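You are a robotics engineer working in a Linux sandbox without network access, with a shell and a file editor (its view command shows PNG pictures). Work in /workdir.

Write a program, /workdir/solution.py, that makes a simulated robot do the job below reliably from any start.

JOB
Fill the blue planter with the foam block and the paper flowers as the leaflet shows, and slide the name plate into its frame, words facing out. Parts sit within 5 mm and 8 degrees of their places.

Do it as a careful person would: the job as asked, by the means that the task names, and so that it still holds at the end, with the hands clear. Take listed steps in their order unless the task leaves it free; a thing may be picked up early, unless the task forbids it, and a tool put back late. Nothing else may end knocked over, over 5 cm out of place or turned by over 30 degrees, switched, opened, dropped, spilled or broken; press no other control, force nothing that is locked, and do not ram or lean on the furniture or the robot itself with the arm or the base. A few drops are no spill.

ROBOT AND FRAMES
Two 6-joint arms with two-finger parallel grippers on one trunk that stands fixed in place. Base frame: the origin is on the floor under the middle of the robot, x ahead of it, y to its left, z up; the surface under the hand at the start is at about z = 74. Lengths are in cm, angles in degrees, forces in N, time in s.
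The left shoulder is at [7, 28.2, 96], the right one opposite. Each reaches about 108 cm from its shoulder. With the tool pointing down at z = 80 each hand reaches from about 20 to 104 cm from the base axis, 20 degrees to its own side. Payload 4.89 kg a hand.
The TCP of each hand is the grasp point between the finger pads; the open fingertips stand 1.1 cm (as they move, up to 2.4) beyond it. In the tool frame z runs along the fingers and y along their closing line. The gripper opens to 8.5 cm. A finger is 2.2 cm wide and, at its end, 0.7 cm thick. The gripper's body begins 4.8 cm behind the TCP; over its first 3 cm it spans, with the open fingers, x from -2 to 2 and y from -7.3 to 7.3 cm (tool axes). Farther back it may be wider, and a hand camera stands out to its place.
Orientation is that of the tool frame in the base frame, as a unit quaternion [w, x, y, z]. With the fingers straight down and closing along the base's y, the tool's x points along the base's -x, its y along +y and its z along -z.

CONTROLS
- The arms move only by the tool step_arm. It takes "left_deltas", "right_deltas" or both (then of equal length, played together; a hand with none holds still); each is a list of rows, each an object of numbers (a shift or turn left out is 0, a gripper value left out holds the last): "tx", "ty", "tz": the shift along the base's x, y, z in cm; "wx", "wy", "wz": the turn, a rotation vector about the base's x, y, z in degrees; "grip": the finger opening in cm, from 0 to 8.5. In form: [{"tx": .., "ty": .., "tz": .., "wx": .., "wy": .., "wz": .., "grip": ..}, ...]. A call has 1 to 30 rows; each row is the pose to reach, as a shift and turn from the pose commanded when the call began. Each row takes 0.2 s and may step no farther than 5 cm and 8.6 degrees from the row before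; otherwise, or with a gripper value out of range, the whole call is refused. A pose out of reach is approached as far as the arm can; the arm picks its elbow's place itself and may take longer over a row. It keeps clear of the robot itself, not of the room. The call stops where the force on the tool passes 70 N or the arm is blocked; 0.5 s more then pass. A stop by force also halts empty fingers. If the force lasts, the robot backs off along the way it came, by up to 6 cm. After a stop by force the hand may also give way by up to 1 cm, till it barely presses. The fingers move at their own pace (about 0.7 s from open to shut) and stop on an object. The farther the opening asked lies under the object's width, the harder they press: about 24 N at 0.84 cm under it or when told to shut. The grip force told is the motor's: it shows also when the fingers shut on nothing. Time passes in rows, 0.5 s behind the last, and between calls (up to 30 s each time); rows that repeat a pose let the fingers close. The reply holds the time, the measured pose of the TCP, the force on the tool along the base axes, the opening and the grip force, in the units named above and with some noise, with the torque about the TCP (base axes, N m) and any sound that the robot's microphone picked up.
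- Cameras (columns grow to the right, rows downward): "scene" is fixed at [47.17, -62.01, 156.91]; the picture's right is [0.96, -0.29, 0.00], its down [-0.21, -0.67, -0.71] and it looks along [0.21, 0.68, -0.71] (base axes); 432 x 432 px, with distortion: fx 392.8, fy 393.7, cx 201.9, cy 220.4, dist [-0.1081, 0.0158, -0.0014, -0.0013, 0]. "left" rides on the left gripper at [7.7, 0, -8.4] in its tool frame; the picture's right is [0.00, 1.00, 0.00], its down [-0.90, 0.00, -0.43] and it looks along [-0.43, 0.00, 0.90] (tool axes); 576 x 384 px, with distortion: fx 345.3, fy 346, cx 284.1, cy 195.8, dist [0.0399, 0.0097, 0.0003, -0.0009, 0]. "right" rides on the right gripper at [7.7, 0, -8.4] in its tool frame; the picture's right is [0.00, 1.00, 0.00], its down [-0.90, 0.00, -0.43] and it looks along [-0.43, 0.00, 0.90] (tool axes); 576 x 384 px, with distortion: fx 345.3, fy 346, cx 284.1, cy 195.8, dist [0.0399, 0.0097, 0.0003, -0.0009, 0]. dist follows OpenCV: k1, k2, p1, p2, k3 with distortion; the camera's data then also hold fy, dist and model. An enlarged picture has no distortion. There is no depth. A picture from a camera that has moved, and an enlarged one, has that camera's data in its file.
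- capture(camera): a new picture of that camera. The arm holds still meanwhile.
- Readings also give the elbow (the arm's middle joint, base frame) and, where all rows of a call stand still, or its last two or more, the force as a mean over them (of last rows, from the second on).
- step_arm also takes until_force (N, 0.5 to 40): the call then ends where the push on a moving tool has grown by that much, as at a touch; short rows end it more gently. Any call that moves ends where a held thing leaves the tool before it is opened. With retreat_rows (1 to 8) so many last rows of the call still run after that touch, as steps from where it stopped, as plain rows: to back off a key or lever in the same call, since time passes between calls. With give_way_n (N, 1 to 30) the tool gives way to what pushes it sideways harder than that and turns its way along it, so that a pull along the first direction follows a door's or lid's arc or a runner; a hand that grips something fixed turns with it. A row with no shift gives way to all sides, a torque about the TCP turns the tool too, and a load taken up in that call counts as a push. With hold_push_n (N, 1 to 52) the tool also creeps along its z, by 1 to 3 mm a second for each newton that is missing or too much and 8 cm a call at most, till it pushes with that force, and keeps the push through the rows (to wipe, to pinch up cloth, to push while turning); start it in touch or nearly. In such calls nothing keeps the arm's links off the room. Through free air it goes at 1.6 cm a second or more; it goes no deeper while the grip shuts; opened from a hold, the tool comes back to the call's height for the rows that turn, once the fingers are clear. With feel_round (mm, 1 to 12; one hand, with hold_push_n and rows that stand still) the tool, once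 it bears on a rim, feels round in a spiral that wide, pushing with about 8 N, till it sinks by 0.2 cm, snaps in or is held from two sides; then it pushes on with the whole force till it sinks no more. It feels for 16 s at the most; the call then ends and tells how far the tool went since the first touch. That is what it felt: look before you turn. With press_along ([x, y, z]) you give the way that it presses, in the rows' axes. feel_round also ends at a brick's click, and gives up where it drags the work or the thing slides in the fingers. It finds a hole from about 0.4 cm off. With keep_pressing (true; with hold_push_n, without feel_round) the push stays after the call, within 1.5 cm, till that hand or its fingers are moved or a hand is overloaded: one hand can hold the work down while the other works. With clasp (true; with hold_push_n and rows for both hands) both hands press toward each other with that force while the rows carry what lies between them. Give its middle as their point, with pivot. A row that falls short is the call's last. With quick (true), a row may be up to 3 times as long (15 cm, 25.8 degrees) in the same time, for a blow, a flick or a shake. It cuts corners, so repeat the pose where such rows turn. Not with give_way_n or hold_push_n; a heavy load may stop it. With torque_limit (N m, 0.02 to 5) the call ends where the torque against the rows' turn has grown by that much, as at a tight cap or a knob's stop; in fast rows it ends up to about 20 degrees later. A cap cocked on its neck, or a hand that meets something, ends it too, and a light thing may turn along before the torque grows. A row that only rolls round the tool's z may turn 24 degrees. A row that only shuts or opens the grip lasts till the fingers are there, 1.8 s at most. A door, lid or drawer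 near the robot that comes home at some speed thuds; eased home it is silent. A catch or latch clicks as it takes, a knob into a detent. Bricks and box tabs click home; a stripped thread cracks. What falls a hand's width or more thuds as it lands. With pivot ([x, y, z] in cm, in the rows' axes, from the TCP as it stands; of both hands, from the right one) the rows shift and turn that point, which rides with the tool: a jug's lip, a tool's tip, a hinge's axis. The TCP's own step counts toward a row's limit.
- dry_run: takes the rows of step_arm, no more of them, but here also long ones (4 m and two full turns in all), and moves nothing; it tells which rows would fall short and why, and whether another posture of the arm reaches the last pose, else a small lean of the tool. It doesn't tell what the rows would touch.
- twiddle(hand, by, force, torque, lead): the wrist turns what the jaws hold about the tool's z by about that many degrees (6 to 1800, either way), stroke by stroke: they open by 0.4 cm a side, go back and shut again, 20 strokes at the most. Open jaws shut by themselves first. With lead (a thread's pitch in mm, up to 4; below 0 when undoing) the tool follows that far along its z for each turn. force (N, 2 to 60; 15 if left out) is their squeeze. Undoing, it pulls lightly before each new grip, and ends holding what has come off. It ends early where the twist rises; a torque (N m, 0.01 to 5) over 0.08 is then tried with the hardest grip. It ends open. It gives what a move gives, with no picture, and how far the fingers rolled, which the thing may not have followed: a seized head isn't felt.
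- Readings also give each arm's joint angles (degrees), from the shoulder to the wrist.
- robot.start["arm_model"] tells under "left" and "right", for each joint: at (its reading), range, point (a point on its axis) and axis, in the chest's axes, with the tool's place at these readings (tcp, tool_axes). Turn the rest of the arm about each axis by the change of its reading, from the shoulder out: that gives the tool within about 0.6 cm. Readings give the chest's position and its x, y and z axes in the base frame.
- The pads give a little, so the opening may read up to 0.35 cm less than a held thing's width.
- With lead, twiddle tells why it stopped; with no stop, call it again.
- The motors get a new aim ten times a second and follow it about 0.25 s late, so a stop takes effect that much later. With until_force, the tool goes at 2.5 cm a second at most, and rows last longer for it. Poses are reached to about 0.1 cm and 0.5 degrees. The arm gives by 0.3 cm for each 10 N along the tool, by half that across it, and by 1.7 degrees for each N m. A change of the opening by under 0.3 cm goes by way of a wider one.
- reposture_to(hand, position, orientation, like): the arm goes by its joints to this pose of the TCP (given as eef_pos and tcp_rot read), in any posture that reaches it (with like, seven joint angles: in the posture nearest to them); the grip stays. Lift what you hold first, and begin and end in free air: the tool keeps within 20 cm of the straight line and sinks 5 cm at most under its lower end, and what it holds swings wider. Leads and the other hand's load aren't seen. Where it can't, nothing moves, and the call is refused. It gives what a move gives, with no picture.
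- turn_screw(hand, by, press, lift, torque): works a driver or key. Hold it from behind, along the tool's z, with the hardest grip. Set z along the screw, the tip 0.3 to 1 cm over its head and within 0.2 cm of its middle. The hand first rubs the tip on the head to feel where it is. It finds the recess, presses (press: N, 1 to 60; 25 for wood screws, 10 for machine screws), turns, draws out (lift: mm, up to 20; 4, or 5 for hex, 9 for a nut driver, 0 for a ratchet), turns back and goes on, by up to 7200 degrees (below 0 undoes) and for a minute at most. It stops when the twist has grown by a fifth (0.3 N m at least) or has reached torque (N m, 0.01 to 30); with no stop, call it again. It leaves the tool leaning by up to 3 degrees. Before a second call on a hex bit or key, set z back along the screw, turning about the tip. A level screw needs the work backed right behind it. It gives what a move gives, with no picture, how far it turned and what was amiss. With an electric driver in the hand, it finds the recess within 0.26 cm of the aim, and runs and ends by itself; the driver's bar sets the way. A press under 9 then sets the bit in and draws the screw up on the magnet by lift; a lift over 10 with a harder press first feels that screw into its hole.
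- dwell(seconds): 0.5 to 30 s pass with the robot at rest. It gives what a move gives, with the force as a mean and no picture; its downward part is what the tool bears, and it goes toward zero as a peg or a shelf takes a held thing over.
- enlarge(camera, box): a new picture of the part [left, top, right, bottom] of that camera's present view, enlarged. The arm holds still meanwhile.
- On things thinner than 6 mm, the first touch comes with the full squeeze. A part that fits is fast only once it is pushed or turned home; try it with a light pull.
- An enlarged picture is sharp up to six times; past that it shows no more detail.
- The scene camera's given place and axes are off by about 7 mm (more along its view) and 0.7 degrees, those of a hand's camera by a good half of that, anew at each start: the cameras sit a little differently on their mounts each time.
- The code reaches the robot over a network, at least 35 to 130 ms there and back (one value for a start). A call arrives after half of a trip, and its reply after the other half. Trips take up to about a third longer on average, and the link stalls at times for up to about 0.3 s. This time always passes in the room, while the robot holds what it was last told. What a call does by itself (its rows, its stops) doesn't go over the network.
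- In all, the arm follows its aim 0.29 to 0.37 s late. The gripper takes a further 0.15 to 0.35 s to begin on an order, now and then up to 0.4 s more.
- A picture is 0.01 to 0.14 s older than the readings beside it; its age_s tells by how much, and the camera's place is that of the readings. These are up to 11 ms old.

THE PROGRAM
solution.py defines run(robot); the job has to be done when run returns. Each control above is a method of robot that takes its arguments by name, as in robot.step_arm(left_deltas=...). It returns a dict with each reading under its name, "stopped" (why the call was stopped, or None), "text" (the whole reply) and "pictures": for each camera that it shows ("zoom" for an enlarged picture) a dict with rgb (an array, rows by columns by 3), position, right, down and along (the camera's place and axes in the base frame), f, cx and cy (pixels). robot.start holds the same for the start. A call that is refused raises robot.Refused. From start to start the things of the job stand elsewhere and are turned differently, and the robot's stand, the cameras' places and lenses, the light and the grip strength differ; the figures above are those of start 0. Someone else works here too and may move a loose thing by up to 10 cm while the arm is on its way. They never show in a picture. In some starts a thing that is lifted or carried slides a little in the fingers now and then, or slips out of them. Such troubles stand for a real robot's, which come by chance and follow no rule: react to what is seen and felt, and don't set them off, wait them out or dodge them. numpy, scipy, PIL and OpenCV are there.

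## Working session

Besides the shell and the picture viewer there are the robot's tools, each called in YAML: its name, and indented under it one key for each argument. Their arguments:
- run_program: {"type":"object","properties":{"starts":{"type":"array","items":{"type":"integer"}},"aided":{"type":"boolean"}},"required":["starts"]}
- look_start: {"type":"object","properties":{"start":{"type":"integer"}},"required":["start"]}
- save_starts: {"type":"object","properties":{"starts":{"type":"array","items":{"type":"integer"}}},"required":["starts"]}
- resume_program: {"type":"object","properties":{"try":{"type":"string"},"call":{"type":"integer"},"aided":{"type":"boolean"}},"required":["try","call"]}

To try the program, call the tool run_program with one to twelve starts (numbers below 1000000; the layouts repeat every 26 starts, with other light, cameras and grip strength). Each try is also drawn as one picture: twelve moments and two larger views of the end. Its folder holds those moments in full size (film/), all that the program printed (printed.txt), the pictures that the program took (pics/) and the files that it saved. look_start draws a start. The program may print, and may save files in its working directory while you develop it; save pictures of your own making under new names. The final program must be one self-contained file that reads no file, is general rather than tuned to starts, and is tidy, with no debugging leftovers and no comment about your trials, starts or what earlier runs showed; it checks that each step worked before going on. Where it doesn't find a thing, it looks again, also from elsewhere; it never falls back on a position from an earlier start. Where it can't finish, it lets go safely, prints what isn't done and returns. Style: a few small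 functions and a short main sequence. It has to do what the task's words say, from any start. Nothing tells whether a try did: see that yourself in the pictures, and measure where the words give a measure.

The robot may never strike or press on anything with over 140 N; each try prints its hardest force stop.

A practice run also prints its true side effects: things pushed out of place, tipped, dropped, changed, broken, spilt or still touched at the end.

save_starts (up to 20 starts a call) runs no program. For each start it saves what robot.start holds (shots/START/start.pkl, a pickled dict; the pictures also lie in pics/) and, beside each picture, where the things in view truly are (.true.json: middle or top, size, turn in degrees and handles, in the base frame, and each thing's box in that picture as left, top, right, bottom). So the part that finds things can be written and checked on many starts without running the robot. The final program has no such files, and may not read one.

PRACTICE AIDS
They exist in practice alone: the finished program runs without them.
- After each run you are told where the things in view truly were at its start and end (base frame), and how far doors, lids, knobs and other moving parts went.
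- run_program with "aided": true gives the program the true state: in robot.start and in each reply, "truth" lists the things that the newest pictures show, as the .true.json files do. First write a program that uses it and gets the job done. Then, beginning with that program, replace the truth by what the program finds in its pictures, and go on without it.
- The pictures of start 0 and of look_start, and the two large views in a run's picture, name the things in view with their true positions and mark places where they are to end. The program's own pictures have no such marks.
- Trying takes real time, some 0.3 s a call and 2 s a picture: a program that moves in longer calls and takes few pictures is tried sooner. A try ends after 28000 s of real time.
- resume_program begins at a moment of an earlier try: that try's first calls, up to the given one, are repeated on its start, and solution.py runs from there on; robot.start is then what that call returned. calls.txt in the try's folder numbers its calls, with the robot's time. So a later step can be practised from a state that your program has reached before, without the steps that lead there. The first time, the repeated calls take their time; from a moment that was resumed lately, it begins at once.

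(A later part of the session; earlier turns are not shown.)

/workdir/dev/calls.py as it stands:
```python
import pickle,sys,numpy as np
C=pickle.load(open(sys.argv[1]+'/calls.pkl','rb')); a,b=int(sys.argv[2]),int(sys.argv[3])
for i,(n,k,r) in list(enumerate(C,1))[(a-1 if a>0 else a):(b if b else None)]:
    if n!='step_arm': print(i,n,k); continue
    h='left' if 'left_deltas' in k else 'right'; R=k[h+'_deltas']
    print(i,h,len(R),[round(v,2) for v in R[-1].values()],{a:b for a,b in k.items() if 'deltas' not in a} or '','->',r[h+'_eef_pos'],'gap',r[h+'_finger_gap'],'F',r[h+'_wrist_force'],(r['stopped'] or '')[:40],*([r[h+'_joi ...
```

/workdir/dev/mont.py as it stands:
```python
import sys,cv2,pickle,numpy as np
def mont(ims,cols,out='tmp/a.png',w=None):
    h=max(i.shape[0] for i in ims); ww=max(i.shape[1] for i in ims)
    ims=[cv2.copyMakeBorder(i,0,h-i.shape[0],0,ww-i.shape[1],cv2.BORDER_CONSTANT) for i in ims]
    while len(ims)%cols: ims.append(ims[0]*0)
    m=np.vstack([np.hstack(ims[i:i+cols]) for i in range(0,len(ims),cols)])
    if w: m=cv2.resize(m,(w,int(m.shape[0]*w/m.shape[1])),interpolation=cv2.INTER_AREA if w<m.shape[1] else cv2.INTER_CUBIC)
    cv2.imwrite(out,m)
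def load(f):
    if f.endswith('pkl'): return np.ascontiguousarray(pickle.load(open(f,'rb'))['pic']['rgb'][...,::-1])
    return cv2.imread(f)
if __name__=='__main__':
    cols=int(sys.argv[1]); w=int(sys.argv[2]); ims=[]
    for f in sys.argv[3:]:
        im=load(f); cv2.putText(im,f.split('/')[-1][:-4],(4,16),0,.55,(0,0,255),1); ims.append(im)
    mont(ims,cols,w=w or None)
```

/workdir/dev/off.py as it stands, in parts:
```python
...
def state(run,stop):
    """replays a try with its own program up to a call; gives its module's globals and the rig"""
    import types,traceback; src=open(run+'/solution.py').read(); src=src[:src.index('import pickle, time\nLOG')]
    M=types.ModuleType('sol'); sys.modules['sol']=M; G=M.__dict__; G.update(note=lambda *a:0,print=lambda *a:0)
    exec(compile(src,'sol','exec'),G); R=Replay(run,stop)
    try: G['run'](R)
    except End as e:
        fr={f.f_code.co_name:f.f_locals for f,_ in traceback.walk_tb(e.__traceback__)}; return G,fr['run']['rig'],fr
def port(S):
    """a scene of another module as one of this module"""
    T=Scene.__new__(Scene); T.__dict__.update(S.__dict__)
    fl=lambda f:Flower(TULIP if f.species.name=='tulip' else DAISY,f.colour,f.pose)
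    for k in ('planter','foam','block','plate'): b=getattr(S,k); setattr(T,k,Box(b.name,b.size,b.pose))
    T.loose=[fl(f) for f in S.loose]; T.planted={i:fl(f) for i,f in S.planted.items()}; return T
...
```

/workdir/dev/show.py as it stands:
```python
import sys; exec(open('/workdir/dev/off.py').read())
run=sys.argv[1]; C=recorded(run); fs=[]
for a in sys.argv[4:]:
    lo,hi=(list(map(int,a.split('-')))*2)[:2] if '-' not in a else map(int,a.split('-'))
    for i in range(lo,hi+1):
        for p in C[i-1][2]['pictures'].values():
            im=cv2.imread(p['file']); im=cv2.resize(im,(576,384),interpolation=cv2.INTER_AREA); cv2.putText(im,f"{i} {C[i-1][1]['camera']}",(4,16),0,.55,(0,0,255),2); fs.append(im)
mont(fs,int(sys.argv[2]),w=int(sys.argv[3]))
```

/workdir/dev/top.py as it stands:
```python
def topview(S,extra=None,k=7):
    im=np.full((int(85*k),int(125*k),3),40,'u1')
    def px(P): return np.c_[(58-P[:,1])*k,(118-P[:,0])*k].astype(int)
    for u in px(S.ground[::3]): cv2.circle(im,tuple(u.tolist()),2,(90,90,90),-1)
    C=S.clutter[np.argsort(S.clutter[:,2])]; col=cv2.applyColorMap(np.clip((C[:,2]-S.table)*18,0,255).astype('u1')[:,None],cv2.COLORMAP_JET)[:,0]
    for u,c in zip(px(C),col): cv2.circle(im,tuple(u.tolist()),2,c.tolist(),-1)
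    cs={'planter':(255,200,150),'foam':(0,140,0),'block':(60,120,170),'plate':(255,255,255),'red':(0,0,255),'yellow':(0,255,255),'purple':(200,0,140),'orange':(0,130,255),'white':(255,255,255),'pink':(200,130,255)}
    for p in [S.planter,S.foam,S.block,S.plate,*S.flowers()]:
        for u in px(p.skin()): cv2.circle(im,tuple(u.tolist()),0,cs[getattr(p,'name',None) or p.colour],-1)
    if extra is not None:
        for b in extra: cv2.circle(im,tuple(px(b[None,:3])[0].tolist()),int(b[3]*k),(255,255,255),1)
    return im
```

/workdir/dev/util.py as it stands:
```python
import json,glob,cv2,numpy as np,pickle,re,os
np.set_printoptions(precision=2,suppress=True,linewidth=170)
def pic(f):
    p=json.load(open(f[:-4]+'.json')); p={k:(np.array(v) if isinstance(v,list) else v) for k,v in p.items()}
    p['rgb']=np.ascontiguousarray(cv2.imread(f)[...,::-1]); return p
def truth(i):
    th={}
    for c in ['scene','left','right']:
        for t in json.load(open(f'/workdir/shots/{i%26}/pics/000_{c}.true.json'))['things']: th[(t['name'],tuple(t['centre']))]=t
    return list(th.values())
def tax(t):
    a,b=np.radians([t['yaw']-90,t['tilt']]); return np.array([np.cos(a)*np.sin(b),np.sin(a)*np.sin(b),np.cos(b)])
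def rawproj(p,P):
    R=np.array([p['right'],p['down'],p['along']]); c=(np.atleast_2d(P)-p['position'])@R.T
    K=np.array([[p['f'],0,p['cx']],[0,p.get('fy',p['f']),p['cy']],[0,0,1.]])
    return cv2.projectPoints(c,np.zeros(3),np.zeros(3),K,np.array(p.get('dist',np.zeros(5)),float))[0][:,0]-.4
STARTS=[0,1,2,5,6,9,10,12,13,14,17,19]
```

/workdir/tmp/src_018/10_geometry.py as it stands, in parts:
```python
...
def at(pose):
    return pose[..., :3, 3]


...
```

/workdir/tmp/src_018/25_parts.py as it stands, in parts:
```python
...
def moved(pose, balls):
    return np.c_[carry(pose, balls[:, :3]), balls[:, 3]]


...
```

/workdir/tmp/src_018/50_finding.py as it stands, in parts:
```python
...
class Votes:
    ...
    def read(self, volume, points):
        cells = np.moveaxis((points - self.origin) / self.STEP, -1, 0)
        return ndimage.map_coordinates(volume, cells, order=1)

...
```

View /workdir/tmp/a.png

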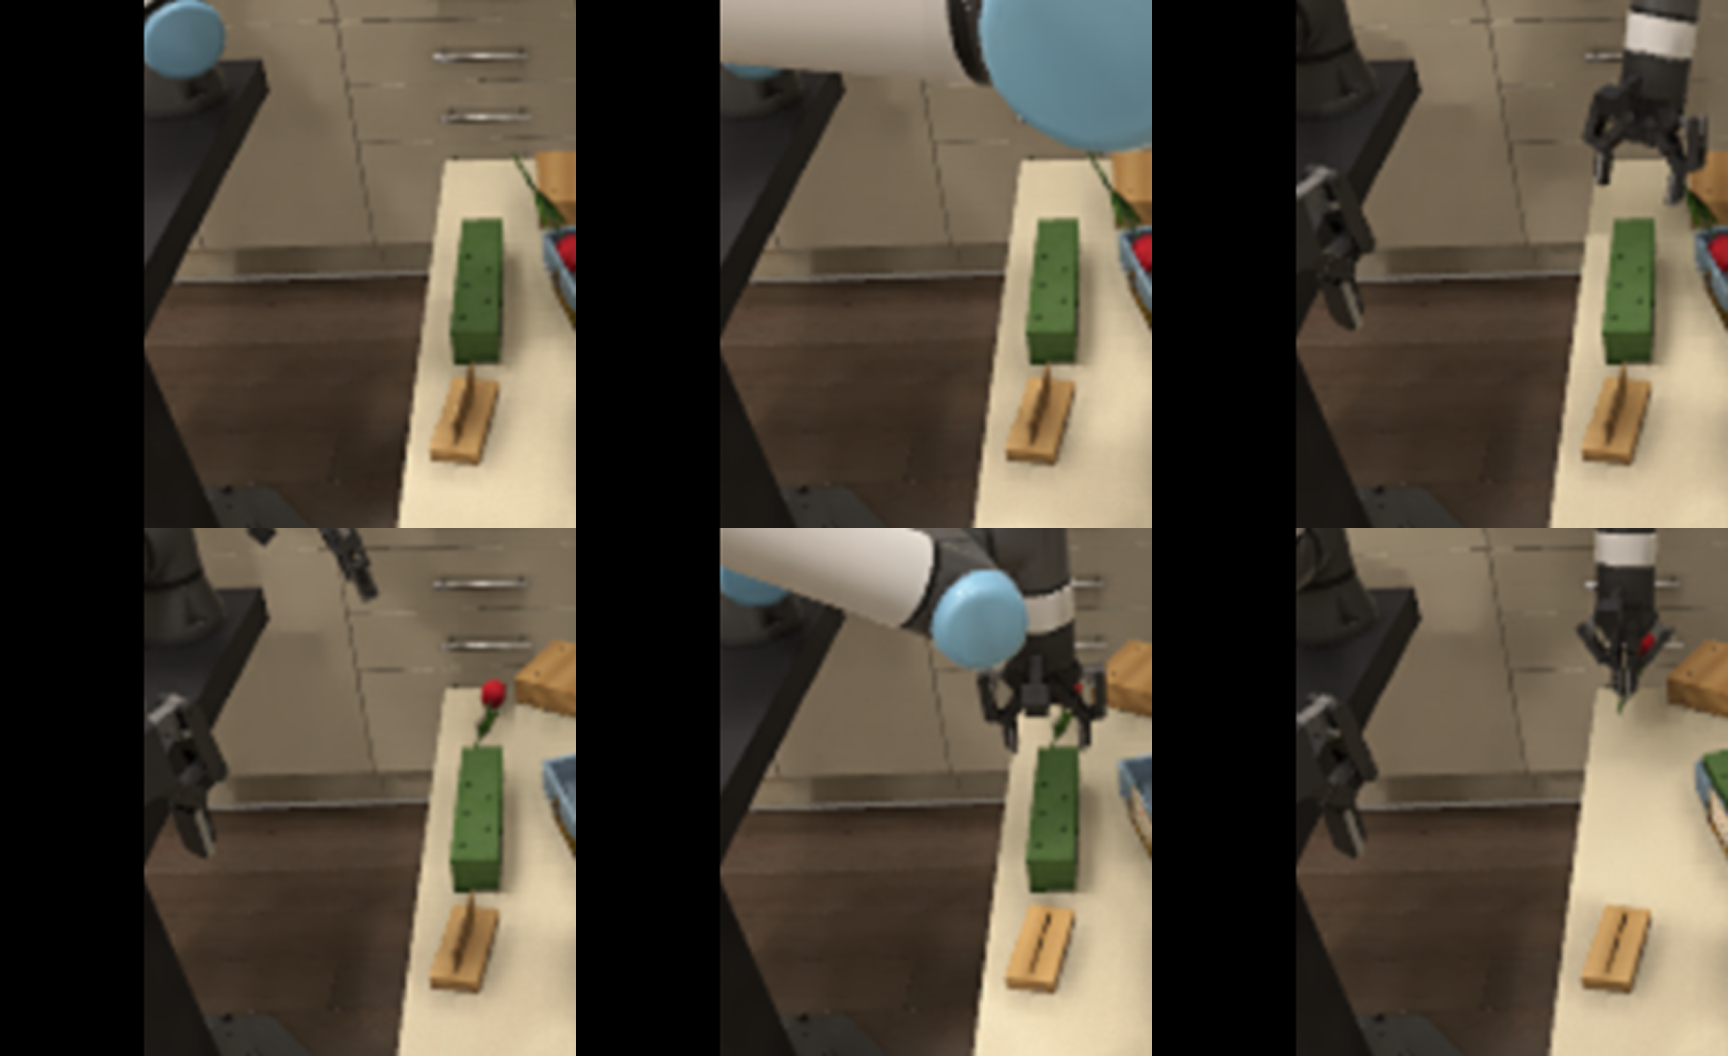

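```bash
cd /workdir; python3 dev/calls.py runs/018_start143 57 80 j | cut -c1-260; python3 dev/show.py runs/018_start143 3 1728 53-76
```

```text
57 left 2 [1.98]  -> [52.36, 2.94, 94.24] gap 1.99 F [-0.3, 0.4, 0.2]  [22.2, 14.4, 0.0, 109.3, 135.1, 77.4, -30.7] [0.107, 0.45, 0.881, -0.101]
58 left 14 [14.95, 1.75, -3.65, 37.97, 32.62, -5.0]  -> [67.26, 4.62, 90.57] gap 1.99 F [-0.1, 0.5, -1.1]  [23.9, 60.6, 0.0, 30.8, 57.3, 99.5, -30.1] [-0.296, 0.453, 0.838, 0.063]
59 enlarge {'camera': 'left', 'box': [32, 44, 542, 384]}
60 left 2 [-0.01, 0.06, 0.01, 0.08, -0.06, 0.18]  -> [67.24, 4.74, 90.57] gap 1.99 F [-0.2, -0.5, -0.5]  [23.8, 60.4, 0.0, 31.1, 57.4, 99.5, -30.1] [-0.296, 0.453, 0.838, 0.063]
61 left 16 [-3.06, 2.61, -5.73, 0.0, -0.0, -0.0] {'until_force': 4} -> [64.17, 7.45, 84.87] gap 1.97 F [0.6, 0.0, -0.2]  [22.9, 53.9, 0.0, 52.1, 72.1, 100.0, -30.9] [-0.296, 0.453, 0.838, 0.063]
62 left 6 [-0.43, 0.35, -0.83, 0.0, 0.0, 0.0] {'until_force': 4} -> [63.78, 7.74, 83.92] gap 2.0 F [0.3, 0.3, -0.2]  [22.8, 53.6, 0.0, 54.1, 73.8, 100.1, -30.9] [-0.296, 0.453, 0.838, 0.063]
63 left 2 [0.0]  -> [63.79, 7.74, 83.91] gap 0.59 F [-0.4, 0.8, -0.1]  [22.7, 53.7, 0.0, 54.0, 73.7, 99.9, -30.6] [-0.296, 0.45, 0.84, 0.062]
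64 left 15 [0.0, 0.0, 8.0, 0.0, 0.0, 0.0]  -> [63.8, 7.81, 91.86] gap 0.59 F [-0.5, -0.4, -1.2]  [22.7, 50.5, 0.0, 48.0, 64.5, 99.9, -30.6] [-0.296, 0.45, 0.84, 0.062]
65 left 19 [-4.46, 2.34, -3.76, 14.01, -33.02, 65.02]  -> [59.3, 10.09, 88.24] gap 0.59 F [0.0, -2.1, 0.4]  [20.8, 32.6, 0.0, 84.2, 101.4, 95.9, 37.1] [-0.092, -0.134, 0.981, 0.109]
66 left 19 [-3.99, 2.09, -3.38, -2.26, -18.15, 63.69]  -> [55.29, 12.2, 84.76] gap 0.59 F [-0.5, 0.9, -0.3]  [18.1, 23.4, 0.0, 108.2, 131.5, 91.0, 98.1] [0.007, -0.643, 0.766, 0.005]
67 left 15 [0.01, -0.0, -6.98, 0.0, -0.0, -0.0] {'until_force': 4} -> [55.4, 12.16, 77.89] gap 0.56 F [-0.4, -1.2, 2.1]  [18.2, 30.6, 0.0, 110.4, 140.7, 91.2, 98.2] [0.008, -0.643, 0.766, 0.007]
68 left 7 [-0.02, 0.01, -1.01, 0.0, -0.0, -0.0] {'until_force': 4} -> [55.41, 12.23, 76.92] gap 0.56 F [0.4, -1.0, 2.5]  [18.2, 31.7, 0.0, 110.6, 142.1, 91.3, 98.2] [0.009, -0.642, 0.767, 0.007]
69 left 2 [1.98]  -> [55.39, 12.25, 76.83] gap 2.01 F [0.3, -0.7, -0.3]  [18.0, 31.7, 0.0, 110.8, 142.5, 90.8, 97.9] [0.006, -0.642, 0.767, 0.004]
70 left 15 [-0.02, -0.14, 8.0, 0.0, 0.0, 0.0]  -> [55.31, 12.04, 84.82] gap 2.01 F [-0.2, 1.1, 0.6]  [18.2, 23.4, 0.0, 108.1, 131.4, 90.9, 98.1] [0.007, -0.642, 0.767, 0.004]
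71 right 20 [8.83, 31.15, -18.43, -25.46, -11.14, 10.94]  -> [48.8, -16.82, 89.51] gap 8.52 F [1.2, 0.0, -1.0]  [28.0, 14.1, 0.0, 118.2, 133.0, 117.8, 49.5] [0.155, 0.182, 0.953, -0.184]
72 enlarge {'camera': 'right', 'box': [219, 142, 359, 235]}
73 right 20 [-8.82, -31.17, 18.44, 25.46, 11.14, -10.94]  -> [40.16, -47.95, 108.01] gap 8.52 F [-0.5, -0.2, 0.4]  [-32.5, -23.7, 0.0, 117.7, 93.9, 90.1, 0.1] [0.0, 0.281, 0.96, -0.001]
74 left 21 [-9.68, -37.77, 4.58, 5.37, -29.52, -34.56]  -> [45.5, -25.6, 89.45] gap 2.01 F [-0.2, 0.6, 0.2]  [56.8, 41.3, 0.0, 81.1, 142.5, 113.0, 97.5] [0.229, -0.368, 0.893, -0.123]
75 left 2 [8.5]  -> [45.51, -25.59, 89.46] gap 8.53 F [-0.4, 0.1, 0.7]  [56.8, 41.3, 0.0, 81.1, 142.5, 113.0, 97.5] [0.229, -0.368, 0.893, -0.123]
76 enlarge {'camera': 'left', 'box': [192, 124, 379, 249]}
77 left 19 [-2.96, 38.89, 9.8, 9.92, 14.81, -20.52]  -> [42.73, 13.13, 99.18] gap 8.53 F [0.3, -0.5, 0.0]  [23.8, -6.7, 0.0, 123.9, 130.7, 94.3, 46.1] [0.118, -0.196, 0.973, -0.037]
78 left 19 [-2.67, 34.82, 8.78, 0.19, 14.24, 10.03]  -> [39.99, 48.06, 107.89] gap 8.53 F [-0.2, 0.8, 0.2]  [-33.1, -24.1, 0.0, 118.1, 94.2, 89.8, -0.4] [0.002, -0.281, 0.96, -0.001]
79 right 2 [2.0]  -> [40.15, -47.93, 108.02] gap 1.96 F [-0.4, 0.3, -0.1]  [-32.5, -23.7, 0.0, 117.7, 93.9, 90.2, 0.1] [0.0, 0.281, 0.96, -0.002]
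80 right 19 [15.64, 23.76, -19.89, 0.0, 0.0, 111.94]  -> [55.57, -24.26, 88.0] gap 1.96 F [0.4, -0.2, 1.1]  [4.9, 14.5, 0.0, 115.1, 129.7, 89.9, -74.3] [0.001, -0.637, 0.77, 0.0]
```

View /workdir/tmp/a.png

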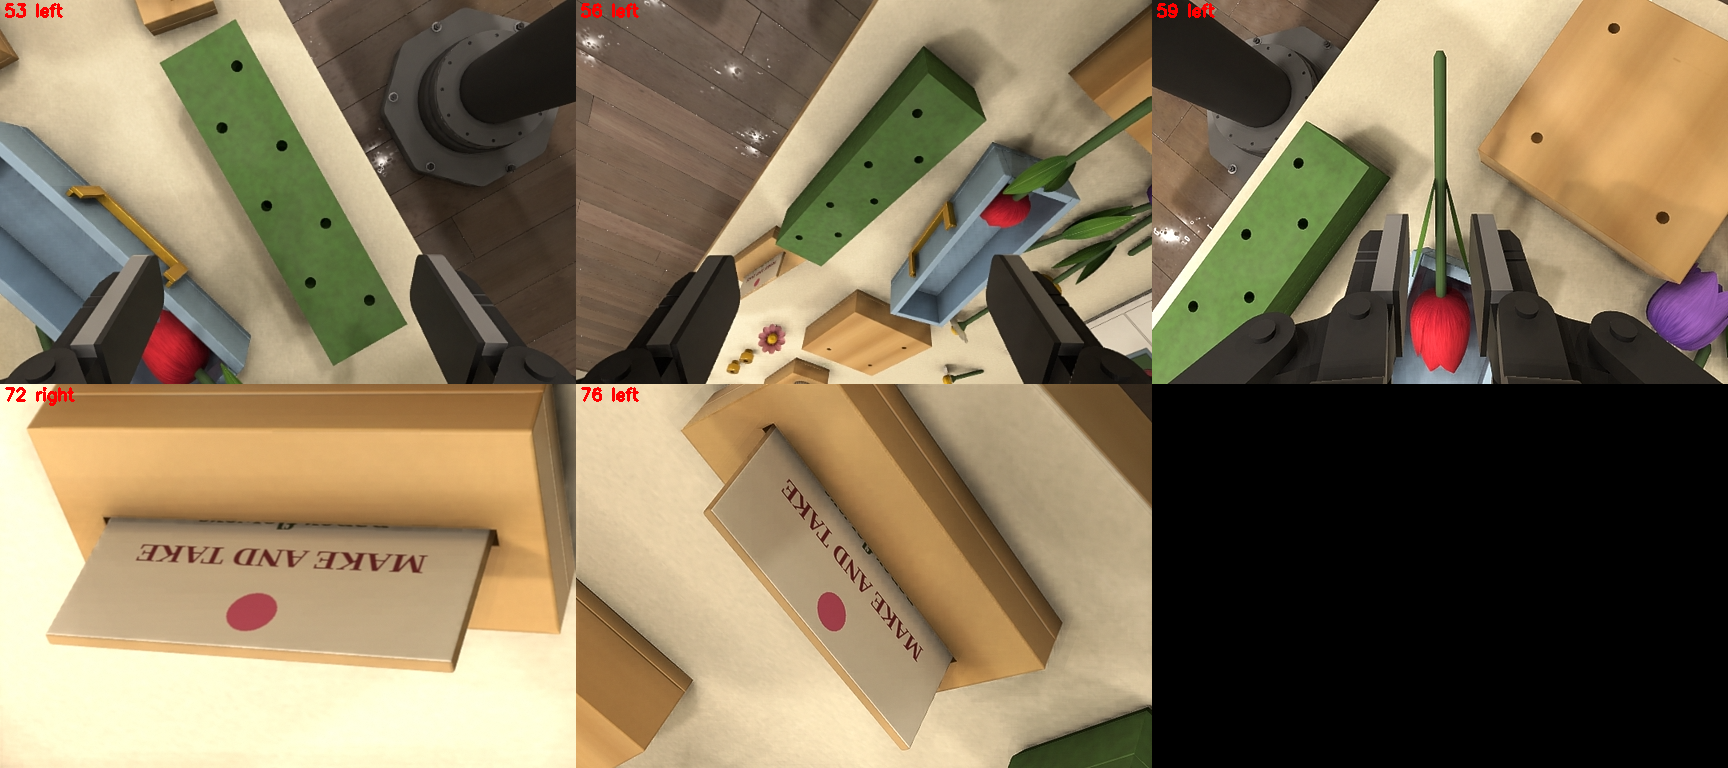

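```bash
cd /workdir; cat > tmp/b3.py <<'P'
exec(open('/workdir/dev/off.py').read()); exec(open('/workdir/dev/top.py').read())
np.set_printoptions(precision=1,suppress=True,linewidth=220)
run='runs/018_start143'
G,rig,fr=state(run,64); t=fr['travel']; print(len(t['stops']),t['room'],t['enough'])
load=rig.load('left'); 
for p in t['poses'][::3]:
    b=moved(p,load); print(at(p),b[-1],b[-1,2]-b[-1,3])
c=rig.scene.clutter; m=(abs(c[:,0]-70.3)<8)&(abs(c[:,1]-16.6)<8); print(c[m].min(0),c[m].max(0))
pickle.dump(port(rig.scene),open('tmp/s143.pkl','wb'))
mont([topview(port(rig.scene))],1,w=900)
P
python3 tmp/b3.py
```

```text
2 [3. 3. 3. 3. 3. 3. 3. 3. 3. 3. 3. 3. 3. 3. 3. 3. 3. 3. 3. 3. 3. 3. 3. 3. 3. 3. 3. 3. 3. 3. 3. 3. 3. 3. 3. 3. 3.] [1.5 1.5 1.5 1.5 1.5 1.5 1.5 1.5 1.5 1.5 1.5 1.5 1.5 1.5 1.5 1.5 1.5 1.5 1.5 1.5 1.5 1.5 1.5 1.5 1.5 1.5 1.5 1.5 1.5 1.5 1.5 1.5 1.5 1.5 1.5 1.5 1.5]
[63.8  7.8 92. ] [68.3 -0.3 84.8  1.7] 83.10070609211809
[63.1  8.1 91.4] [69.6  1.3 84.5  1.7] 82.70689086188602
[62.4  8.5 90.8] [70.6  3.3 84.4  1.7] 82.60528954526109
[61.7  8.9 90.2] [71.3  5.5 84.5  1.7] 82.73590393621846
[61.   9.2 89.6] [71.5  7.8 84.8  1.7] 83.02464359955823
[60.3  9.6 89. ] [71.2 10.3 85.1  1.7] 83.38932668184162
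[59.6 10.  88.4] [70.5 12.8 85.5  1.7] 83.7464971919553
[58.8 10.3 87.8] [69.3 15.2 85.8  1.7] 84.01837386292097
[58.1 10.7 87.2] [67.6 17.5 85.9  1.7] 84.13919734084621
[57.4 11.1 86.6] [65.4 19.5 85.8  1.7] 84.0603085950875
[56.7 11.4 86. ] [63.  21.3 85.5  1.7] 83.75346315195955
[56.  11.8 85.4] [60.2 22.7 85.   1.7] 83.21212834097307
[55.3 12.2 84.8] [57.3 23.7 84.2  1.7] 82.4507740766535
[63.5 10.  74. ] [78.  23.5 78.5]
```

```bash
cd /workdir; python3 - <<'P'
import pickle
C=pickle.load(open('runs/018_start143/calls.pkl','rb'))
for i in range(60,71):
    n,k,r=C[i-1]; print(i,r['left_wrist_force'],r['left_ft_torque'],r['left_finger_gap'],r['left_grip_force'])
P
cat > tmp/slides.py <<'P'
import glob,re
import numpy as np
for f in sorted(glob.glob('/workdir/runs/01[4-9]_*/log.txt')+glob.glob('/workdir/runs/02*/log.txt')):
    L=open(f).read().split('\n'); out=[]; held=None
    for l in L:
        if '] pick' in l: held=None; name=' '.join(l.split()[2:4])
        if '] gap' in l: held=name
        m=re.match(r'\[(\d+)\] measure (.*?) (\d+) moved \[(.*?)\]',l)
        if m and held and held.startswith(m[2]) and m[2]!='planter':
            v=np.array(m[4].split(),float); held=None
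            if np.linalg.norm(v[3:])>3.5 or np.linalg.norm(v[:3])>0.7: out.append(f'{m[1]} {m[2]} {v.round(1).tolist()}')
    if out: print(f.split('/')[-2],'; '.join(out[:5]))
P
python3 tmp/slides.py
```

```text
60 [-0.2, -0.5, -0.5] [-0.02, 0.0, -0.03] 1.99 0.0
61 [0.6, 0.0, -0.2] [0.0, 0.0, -0.01] 1.97 0.0
62 [0.3, 0.3, -0.2] [0.0, -0.02, 0.0] 2.0 0.1
63 [-0.4, 0.8, -0.1] [-0.02, 0.03, -0.01] 0.59 26.9
64 [-0.5, -0.4, -1.2] [0.03, 0.01, 0.04] 0.59 27.2
65 [0.0, -2.1, 0.4] [-0.14, -0.11, -0.22] 0.59 27.1
66 [-0.5, 0.9, -0.3] [-0.03, 0.03, 0.04] 0.59 27.7
67 [-0.4, -1.2, 2.1] [0.13, -0.03, 0.03] 0.56 27.5
68 [0.4, -1.0, 2.5] [0.2, -0.04, 0.0] 0.56 26.6
69 [0.3, -0.7, -0.3] [-0.02, 0.0, 0.01] 2.01 0.1
70 [-0.2, 1.1, 0.6] [0.01, -0.01, -0.02] 2.01 0.0
014_start26 341 red tulip [0.0, -0.0, -0.3, -7.2, 1.6, -0.2]
014_start29 66 plate [-0.1, 0.0, 0.9, 0.0, 36.2, -0.0]; 175 plate [-0.2, 0.0, 1.1, 0.0, 36.6, 0.0]; 229 plate [-0.0, 0.0, 1.0, 0.0, 34.7, -0.0]; 282 plate [0.1, 0.0, 1.2, -0.0, 30.3, -0.0]; 337 plate [0.1, -0.0, -0.4, 0.0, -8.0, 0.0]
015_start66 440 foam [0.7, -0.0, -0.5, 0.0, -0.9, -0.0]; 501 foam [-0.0, 0.0, 0.7, -0.0, 14.0, 0.0]
015_start69 126 red tulip [-0.0, 0.0, 0.1, -0.6, -4.1, 0.1]; 275 purple tulip [-0.8, -0.0, -0.0, -0.1, 3.7, -0.0]
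015_start72 204 yellow tulip [0.1, -0.1, -0.8, -0.5, 0.0, -0.0]
015_start75 2025 red tulip [-0.0, -0.0, -2.5, 2.4, -8.7, -0.0]; 2399 red tulip [0.0, 0.0, -0.3, -5.3, 0.1, -0.0]; 2739 red tulip [0.0, 0.0, -0.4, 5.5, 9.1, 0.0]
015_start76 154 yellow tulip [-0.4, -0.0, -1.0, -1.1, -0.1, 0.0]
016_start101 195 red tulip [0.0, 0.0, -0.8, 5.2, 7.4, 0.0]
016_start90 291 white daisy [-0.2, 0.6, -0.9, -5.1, 0.2, 0.0]
017_start116 266 purple tulip [-5.3, -2.2, 0.2, 34.6, -82.2, 0.0]; 373 purple tulip [0.1, 0.2, -2.3, 22.3, -33.8, -0.9]; 478 purple tulip [-0.0, 0.0, -0.2, 1.4, 4.0, 0.0]; 586 purple tulip [0.2, 0.1, -1.2, 4.4, -17.9, -0.0]; 693 purple tulip [-0.0, -0.0, 1.2, 2.0, -15.3, -0.4]
018_start133 442 red tulip [0.8, 0.1, 0.0, -0.1, -3.1, -0.0]
018_start143 220 orange tulip [1.0, -0.0, -0.2, 0.5, -9.5, -0.2]
018_start147 173 yellow tulip [0.2, -0.0, 0.1, 0.0, -3.9, -0.0]; 367 pink daisy [-0.0, -0.0, 0.8, -0.2, 0.8, -0.0]; 424 pink daisy [-0.0, -0.0, 0.6, 0.9, -5.3, -0.1]
018_start149 421 white daisy [-0.2, 0.0, -0.1, -0.4, 3.8, 0.0]
018_start150 93 plate [-0.0, 0.0, -1.0, -0.0, -0.8, 0.0]; 436 pink daisy [-0.1, 0.0, -1.6, -0.1, 3.2, 0.0]
018_start154 281 white daisy [-0.0, -0.0, 0.6, 8.0, -7.1, 0.1]
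```

```bash
cd /workdir; grep -v "measure\|best\|undone" runs/018_start148/log.txt | cut -c1-200 | grep -v "scene\|loose" | head -60; grep "measure pink" runs/018_start148/log.txt | awk '$5>25' | cut -c1-150 | head -14
```

```text
[56] calibrated [104, 64] 0.01 [63.37  6.77 79.19]
[56] pick yellow tulip left -2.97 tool z [-0.17 -0.07 -0.98] grasp [ 1.47  0.   15.83] [-1.    0.   -0.09]
[63] gap 3.65 [ 0.03 -0.03  0.03]
[69] pick pink daisy right -3.69 tool z [-0.01 -0.05 -1.  ] grasp [0.89 0.   6.42] [-0.94  0.   -0.34]
[77]   robot: stopped in row 15 (right hand): the force on the tool changed by as much as was asked; the commanded pose now lies on the row's line, as far along as the tool got ["stopped in row 15 (ri
[78]   robot: stopped in row 4 (right hand): the force on the tool changed by as much as was asked; the commanded pose now lies on the row's line, as far along as the tool got ["stopped in row 4 (righ
[80] TROUBLE the fingers did not get the pink daisy
[121] pick pink daisy right -4.2 tool z [-0.01 -0.05 -1.  ] grasp [0.89 0.   6.42] [-0.94  0.   -0.34]
[126]   robot: stopped in row 14 (right hand): the force on the tool changed by as much as was asked; the commanded pose now lies on the row's line, as far along as the tool got ["stopped in row 14 (r
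[127]   robot: stopped in row 3 (right hand): the force on the tool changed by as much as was asked; the commanded pose now lies on the row's line, as far along as the tool got ["stopped in row 3 (rig
[129] TROUBLE the fingers did not get the pink daisy
[169] pick pink daisy right -3.72 tool z [ 0.14 -0.31 -0.94] grasp [0.77 0.   6.64] [-0.82  0.   -0.57]
[176]   robot: stopped in row 3 (right hand): the force on the tool changed by as much as was asked; the commanded pose now lies on the row's line, as far along as the tool got ["stopped in row 3 (rig
[178] TROUBLE the fingers did not get the pink daisy
[218] pick pink daisy right -4.18 tool z [-0.01 -0.06 -1.  ] grasp [0.89 0.   6.42] [-0.94  0.   -0.34]
[223]   robot: stopped in row 15 (right hand): the force on the tool changed by as much as was asked; the commanded pose now lies on the row's line, as far along as the tool got ["stopped in row 15 (r
[224]   robot: stopped in row 3 (right hand): the force on the tool changed by as much as was asked; the commanded pose now lies on the row's line, as far along as the tool got ["stopped in row 3 (rig
[226] TROUBLE the fingers did not get the pink daisy
[266] pick pink daisy right -3.93 tool z [ 0.15 -0.05 -0.99] grasp [0.89 0.   6.42] [-0.94  0.   -0.34]
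[271]   robot: stopped in row 13 (right hand): the force on the tool changed by as much as was asked; the commanded pose now lies on the row's line, as far along as the tool got ["stopped in row 13 (r
[272]   robot: stopped in row 3 (right hand): the force on the tool changed by as much as was asked; the commanded pose now lies on the row's line, as far along as the tool got ["stopped in row 3 (rig
[274] TROUBLE the fingers did not get the pink daisy
[314] pick pink daisy right -3.99 tool z [ 0.15 -0.05 -0.99] grasp [0.89 0.   6.42] [-0.94  0.   -0.34]
[319]   robot: stopped in row 13 (right hand): the force on the tool changed by as much as was asked; the commanded pose now lies on the row's line, as far along as the tool got ["stopped in row 13 (r
[320]   robot: stopped in row 3 (right hand): the force on the tool changed by as much as was asked; the commanded pose now lies on the row's line, as far along as the tool got ["stopped in row 3 (rig
[322] TROUBLE the fingers did not get the pink daisy
[362] pick pink daisy right -3.96 tool z [ 0.15 -0.05 -0.99] grasp [0.89 0.   6.42] [-0.94  0.   -0.34]
[367]   robot: stopped in row 13 (right hand): the force on the tool changed by as much as was asked; the commanded pose now lies on the row's line, as far along as the tool got ["stopped in row 13 (r
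[368]   robot: stopped in row 3 (right hand): the force on the tool changed by as much as was asked; the commanded pose now lies on the row's line, as far along as the tool got ["stopped in row 3 (rig
[370] TROUBLE the fingers did not get the pink daisy
[410] pick pink daisy right -3.56 tool z [ 0.14 -0.32 -0.94] grasp [0.77 0.   6.64] [-0.82  0.   -0.57]
[417]   robot: stopped in row 3 (right hand): the force on the tool changed by as much as was asked; the commanded pose now lies on the row's line, as far along as the tool got ["stopped in row 3 (rig
[419] TROUBLE the fingers did not get the pink daisy
[459] pick pink daisy right -3.71 tool z [ 0.15 -0.05 -0.99] grasp [0.89 0.   6.42] [-0.94  0.   -0.34]
[465]   robot: stopped in row 13 (right hand): the force on the tool changed by as much as was asked; the commanded pose now lies on the row's line, as far along as the tool got ["stopped in row 13 (r
[466]   robot: stopped in row 3 (right hand): the force on the tool changed by as much as was asked; the commanded pose now lies on the row's line, as far along as the tool got ["stopped in row 3 (rig
[468] TROUBLE the fingers did not get the pink daisy
[508] pick pink daisy right -4.01 tool z [-0.01 -0.05 -1.  ] grasp [0.89 0.   6.42] [-0.94  0.   -0.34]
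[514]   robot: stopped in row 15 (right hand): the force on the tool changed by as much as was asked; the commanded pose now lies on the row's line, as far along as the tool got ["stopped in row 15 (r
[515]   robot: stopped in row 3 (right hand): the force on the tool changed by as much as was asked; the commanded pose now lies on the row's line, as far along as the tool got ["stopped in row 3 (rig
[517] TROUBLE the fingers did not get the pink daisy
[557] pick pink daisy right -1.05 tool z [ 0.28 -0.31 -0.91] grasp [1.35 0.   7.04] [-0.82  0.   -0.57]
[565] gap 4.08 [-0.06  0.01  0.02]
[570]   robot: stopped in row 6 (right hand): the force on the tool changed by as much as was asked; the commanded pose now lies on the row's line, as far along as the tool got ["stopped in row 6 (rig
[577] pick plate right 2.19 tool z [ 0.  0. -1.] grasp [0.   0.   1.08] [ 0.  0. -1.]
[585] gap 0.27 [ 0.   -0.02  0.03]
[594] ease True 25 [-0.   -0.01  0.06] [0.4, -0.5, 0.5]
[602] pick foam left 1.19 tool z [ 0. -0. -1.] grasp [0.   0.   0.74] [ 0.  0. -1.]
[609] gap 5.25 [-0.01 -0.    0.  ]
[619] ease True 28 [-0.07 -0.1   0.03] [0.2, 0.0, 0.0]
[626] pick red tulip left -0.35 tool z [-0.11 -0.29 -0.95] grasp [1.88 0.   5.43] [-0.91  0.   -0.41]
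[635] gap 0.6 [0.07 0.06 0.02]
[646] ease True 13 [ 0.04  0.02 -0.02] [0.4, 0.1, -0.5]
[653] pick yellow tulip right 0.78 tool z [ 0.28 -0.12 -0.95] grasp [1.88 0.   5.43] [-0.91  0.   -0.41]
[662] gap 0.64 [ 0.03 -0.03 -0.03]
[673] ease True 13 [-0.02 -0.    0.04] [-0.6, 0.1, 0.3]
[681] pick purple tulip left -0.3 tool z [-0.   -0.31 -0.95] grasp [1.88 0.   5.43] [-0.91  0.   -0.41]
[689] gap 0.63 [0.05 0.07 0.07]
[699] ease True 13 [ 0.04 -0.06  0.07] [0.0, 0.3, -0.4]
[706] pick orange tulip left 0.59 tool z [ 0.14 -0.49 -0.86] grasp [2.13 0.   3.58] [-0.91  0.    0.42]
[75] measure pink daisy 49 moved [ 0.    0.03 -0.1   0.    0.    0.  ] at [ 89.63 -16.61  74.25]
[124] measure pink daisy 46 moved [-0.    0.04 -0.08 -0.    0.    0.  ] at [ 89.64 -16.63  74.26]
[173] measure pink daisy 30 moved [ 0.   -0.    0.51  0.    0.   -0.  ] at [ 89.58 -16.16  74.43]
[221] measure pink daisy 44 moved [ 0.    0.04 -0.08 -0.    0.    0.  ] at [ 89.61 -16.62  74.26]
[269] measure pink daisy 38 moved [-0.    0.01 -0.07  0.   -0.    0.  ] at [ 89.6  -16.62  74.26]
[317] measure pink daisy 39 moved [-0.    0.04 -0.13 -0.    0.   -0.  ] at [ 89.62 -16.63  74.25]
[365] measure pink daisy 39 moved [ 0.    0.02 -0.1   0.   -0.   -0.  ] at [ 89.61 -16.64  74.26]
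[414] measure pink daisy 33 moved [ 0.    0.    0.37  0.   -0.    0.  ] at [ 89.58 -16.27  74.39]
[463] measure pink daisy 34 moved [-0.   -0.02  0.18 -0.   -0.    0.  ] at [ 89.6  -16.37  74.33]
[512] measure pink daisy 43 moved [-0.    0.01  0.18  0.    0.    0.  ] at [ 89.6  -16.35  74.34]
[775] measure pink daisy 50 moved [ 0.   -0.14 -0.4   3.43 -0.    0.  ] at [59.07 -6.1  74.16]
[786] measure pink daisy 48 moved [ 0.   -0.04 -0.04  0.88  0.5  -0.  ] at [67.38 10.5  82.59]
[796] measure pink daisy 34 moved [-0.    0.    0.06 -0.79 -0.4  -0.  ] at [74.62 10.67 76.81]
[866] measure pink daisy 120 moved [ 0.    0.    0.02 -1.19  0.47  0.  ] at [74.63 10.74 76.81]
```

```bash
cd /workdir; python3 dev/calls.py runs/018_start148 74 80 | cut -c1-200;python3 dev/calls.py runs/018_start148 173 178 | cut -c1-200; python3 dev/calls.py runs/018_start148 560 572 | cut -c1-200; python3 dev/show.py runs/018_start148 3 1728 75-75 173-173 269-269 560-564 775-775; echo; grep -v "measure\|best\|undone" runs/018_start133/log.txt | cut -c1-200 | grep -v "scene" | grep -A3 "pick red" | head -60
```

```text
74 right 16 [22.37, 17.05, -10.37, -0.96, 2.1, 46.42]  -> [89.51, -10.21, 85.14] gap 5.72 F [-0.1, 0.3, 0.2] 
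75 enlarge {'camera': 'right', 'box': [119, 35, 440, 250]}
76 right 2 [0.05, -0.1, -0.07, 0.0, 0.0, 0.0]  -> [89.68, -10.32, 85.01] gap 5.72 F [-0.2, -0.1, 1.0] 
77 right 16 [-0.08, -0.36, -7.0, 0.0, 0.0, 0.0] {'until_force': 4} -> [89.65, -10.61, 79.28] gap 5.72 F [0.3, -0.5, 1.1] stopped in row 15 (right hand): the forc
78 right 13 [-0.12, -0.12, -2.3, -0.0, 0.14, 0.13] {'until_force': 4} -> [89.59, -10.62, 79.28] gap 5.72 F [0.1, 0.0, 0.9] stopped in row 4 (right hand): the force
79 right 2 [0.0, 0.0, 0.2, 0.0, 0.0, 0.0]  -> [89.56, -10.64, 79.5] gap 5.72 F [0.4, -1.9, 0.9] 
80 right 15 [0.05, 0.42, 7.99, 0.0, 0.0, 0.0]  -> [89.66, -10.18, 87.54] gap 5.72 F [0.2, 0.2, -0.8] 
173 enlarge {'camera': 'right', 'box': [172, 133, 390, 279]}
174 right 2 [0.0, 0.51, 0.15, 0.0, 0.0, 0.0]  -> [88.19, -7.59, 84.65] gap 5.73 F [0.8, -1.0, -0.6] 
175 right 15 [0.98, -2.14, -6.59, 0.0, 0.0, 0.0] {'until_force': 4} -> [89.25, -9.78, 78.17] gap 5.73 F [-0.1, 1.1, -0.3] 
176 right 7 [0.13, -0.3, -0.97, 0.0, 0.0, 0.0] {'until_force': 4} -> [89.28, -9.79, 78.04] gap 5.73 F [-0.3, -0.1, 0.8] stopped in row 3 (right hand): the force
177 right 2 [0.0, 0.0, 0.2, 0.0, 0.0, 0.0]  -> [89.28, -9.79, 78.27] gap 5.73 F [-1.0, 0.0, 1.2] 
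178 right 15 [-1.11, 2.45, 7.54, 0.0, 0.0, 0.0]  -> [88.09, -7.27, 85.65] gap 5.73 F [-0.6, 0.4, 0.3] 
560 right 28 [3.24, 17.89, -10.94, 10.78, -25.36, -86.02]  -> [86.77, -7.77, 84.93] gap 5.75 F [-0.1, 0.2, -0.1] 
561 enlarge {'camera': 'right', 'box': [173, 130, 386, 272]}
562 right 2 [-0.02, 0.38, 0.11, 0.0, 0.0, 0.0]  -> [86.86, -7.4, 85.03] gap 5.75 F [0.1, 0.7, -0.4] 
563 right 15 [1.93, -2.14, -6.37, 0.0, 0.0, 0.0] {'until_force': 4} -> [88.71, -9.55, 78.59] gap 5.75 F [-0.8, 0.0, 0.5] 
564 right 6 [0.28, -0.3, -0.9, 0.0, 0.0, 0.0] {'until_force': 4} -> [88.93, -9.85, 77.69] gap 5.75 F [-0.7, -0.4, -0.5] 
565 right 2 [0.0]  -> [88.92, -9.82, 77.75] gap 4.08 F [-0.1, -0.7, 2.0] 
566 right 15 [0.0, 0.0, 8.0, 0.0, 0.0, 0.0]  -> [89.0, -9.83, 85.76] gap 4.08 F [0.1, 0.7, -0.4] 
567 right 28 [-14.97, -1.51, 0.05, -7.63, 22.82, 101.75]  -> [74.12, -11.38, 85.85] gap 4.08 F [0.3, -0.7, -0.1] 
568 right 28 [-13.93, -1.39, 0.03, 10.35, -7.45, 92.74]  -> [60.06, -12.7, 85.86] gap 4.08 F [0.7, 0.0, 0.0] 
569 right 16 [0.01, -0.01, -7.01, -0.0, -0.0, -0.0] {'until_force': 4} -> [60.14, -12.8, 78.77] gap 4.08 F [0.6, -0.3, -0.1] 
570 right 6 [-0.01, 0.01, -0.99, 0.0, 0.0, -0.0] {'until_force': 4} -> [60.09, -12.72, 77.94] gap 4.08 F [0.1, -0.2, -0.4] stopped in row 6 (right hand): the force
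571 right 2 [5.7]  -> [60.09, -12.72, 77.94] gap 5.71 F [0.4, 0.0, 0.2] 
572 right 15 [0.49, -2.48, 7.59, 0.0, 0.0, 0.0]  -> [60.6, -15.26, 85.46] gap 5.71 F [-0.9, 0.6, -0.7] 

[174] pick red tulip left -4.09 tool z [ 0.16  0.04 -0.99] grasp [ 2.41  0.   15.88] [-1.    0.   -0.03]
[182]   robot: stopped in row 5 (left hand): the force on the tool changed by as much as was asked; the commanded pose now lies on the row's line, as far along as the tool got ["stopped in row 5 (left
[184] TROUBLE the fingers did not get the red tulip
[228] loose red tulip [89.9 17.  75.4] purple tulip [85.9 16.2 75.2] white daisy [ 66.8 -43.7  75.3] pink daisy [ 85.7 -26.5  75.3] white daisy [ 90.1 -44.   75.3]
[232] pick red tulip left -4.1 tool z [ 0.16  0.04 -0.99] grasp [ 2.41  0.   15.88] [-1.    0.   -0.03]
[241]   robot: stopped in row 5 (left hand): the force on the tool changed by as much as was asked; the commanded pose now lies on the row's line, as far along as the tool got ["stopped in row 5 (left
[243] TROUBLE the fingers did not get the red tulip
[287] loose red tulip [89.8 17.1 75.4] purple tulip [85.8 16.2 75.2] white daisy [ 66.8 -43.7  75.3] pink daisy [ 85.7 -26.5  75.3] white daisy [ 90.1 -44.   75.3]
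[291] pick red tulip left -4.2 tool z [ 0.16  0.04 -0.99] grasp [ 2.41  0.   15.88] [-1.    0.   -0.03]
[300]   robot: stopped in row 5 (left hand): the force on the tool changed by as much as was asked; the commanded pose now lies on the row's line, as far along as the tool got ["stopped in row 5 (left
[302] TROUBLE the fingers did not get the red tulip
[346] loose red tulip [89.8 17.1 75.4] purple tulip [85.8 16.3 75.2] white daisy [ 66.8 -43.7  75.3] pink daisy [ 85.7 -26.5  75.3] white daisy [ 90.1 -44.1  75.3]
[350] pick red tulip left -4.2 tool z [ 0.16  0.04 -0.99] grasp [ 2.41  0.   15.88] [-1.    0.   -0.03]
[359]   robot: stopped in row 5 (left hand): the force on the tool changed by as much as was asked; the commanded pose now lies on the row's line, as far along as the tool got ["stopped in row 5 (left
[361] TROUBLE the fingers did not get the red tulip
[405] loose red tulip [89.8 17.1 75.4] purple tulip [85.8 16.2 75.2] white daisy [ 66.7 -43.7  75.3] white daisy [ 90.1 -44.   75.3] pink daisy [ 85.7 -26.5  75.3]
[409] pick red tulip left -4.17 tool z [ 0.16  0.04 -0.99] grasp [ 2.41  0.   15.88] [-1.    0.   -0.03]
[419] gap 4.49 [-0.02  0.06  0.01]
[426] pick red tulip right -0.37 tool z [-0.16 -0.26 -0.95] grasp [1.88 0.   5.43] [-0.91  0.   -0.41]
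[434] gap 0.6 [ 0.13 -0.01 -0.04]
[445] ease True 13 [-0.03 -0.05 -0.09] [-0.8, 0.0, 0.0]
[452] pick purple tulip left 0.69 tool z [ 0.05  0.31 -0.95] grasp [2.01 0.   5.49] [-0.91  0.   -0.41]
```

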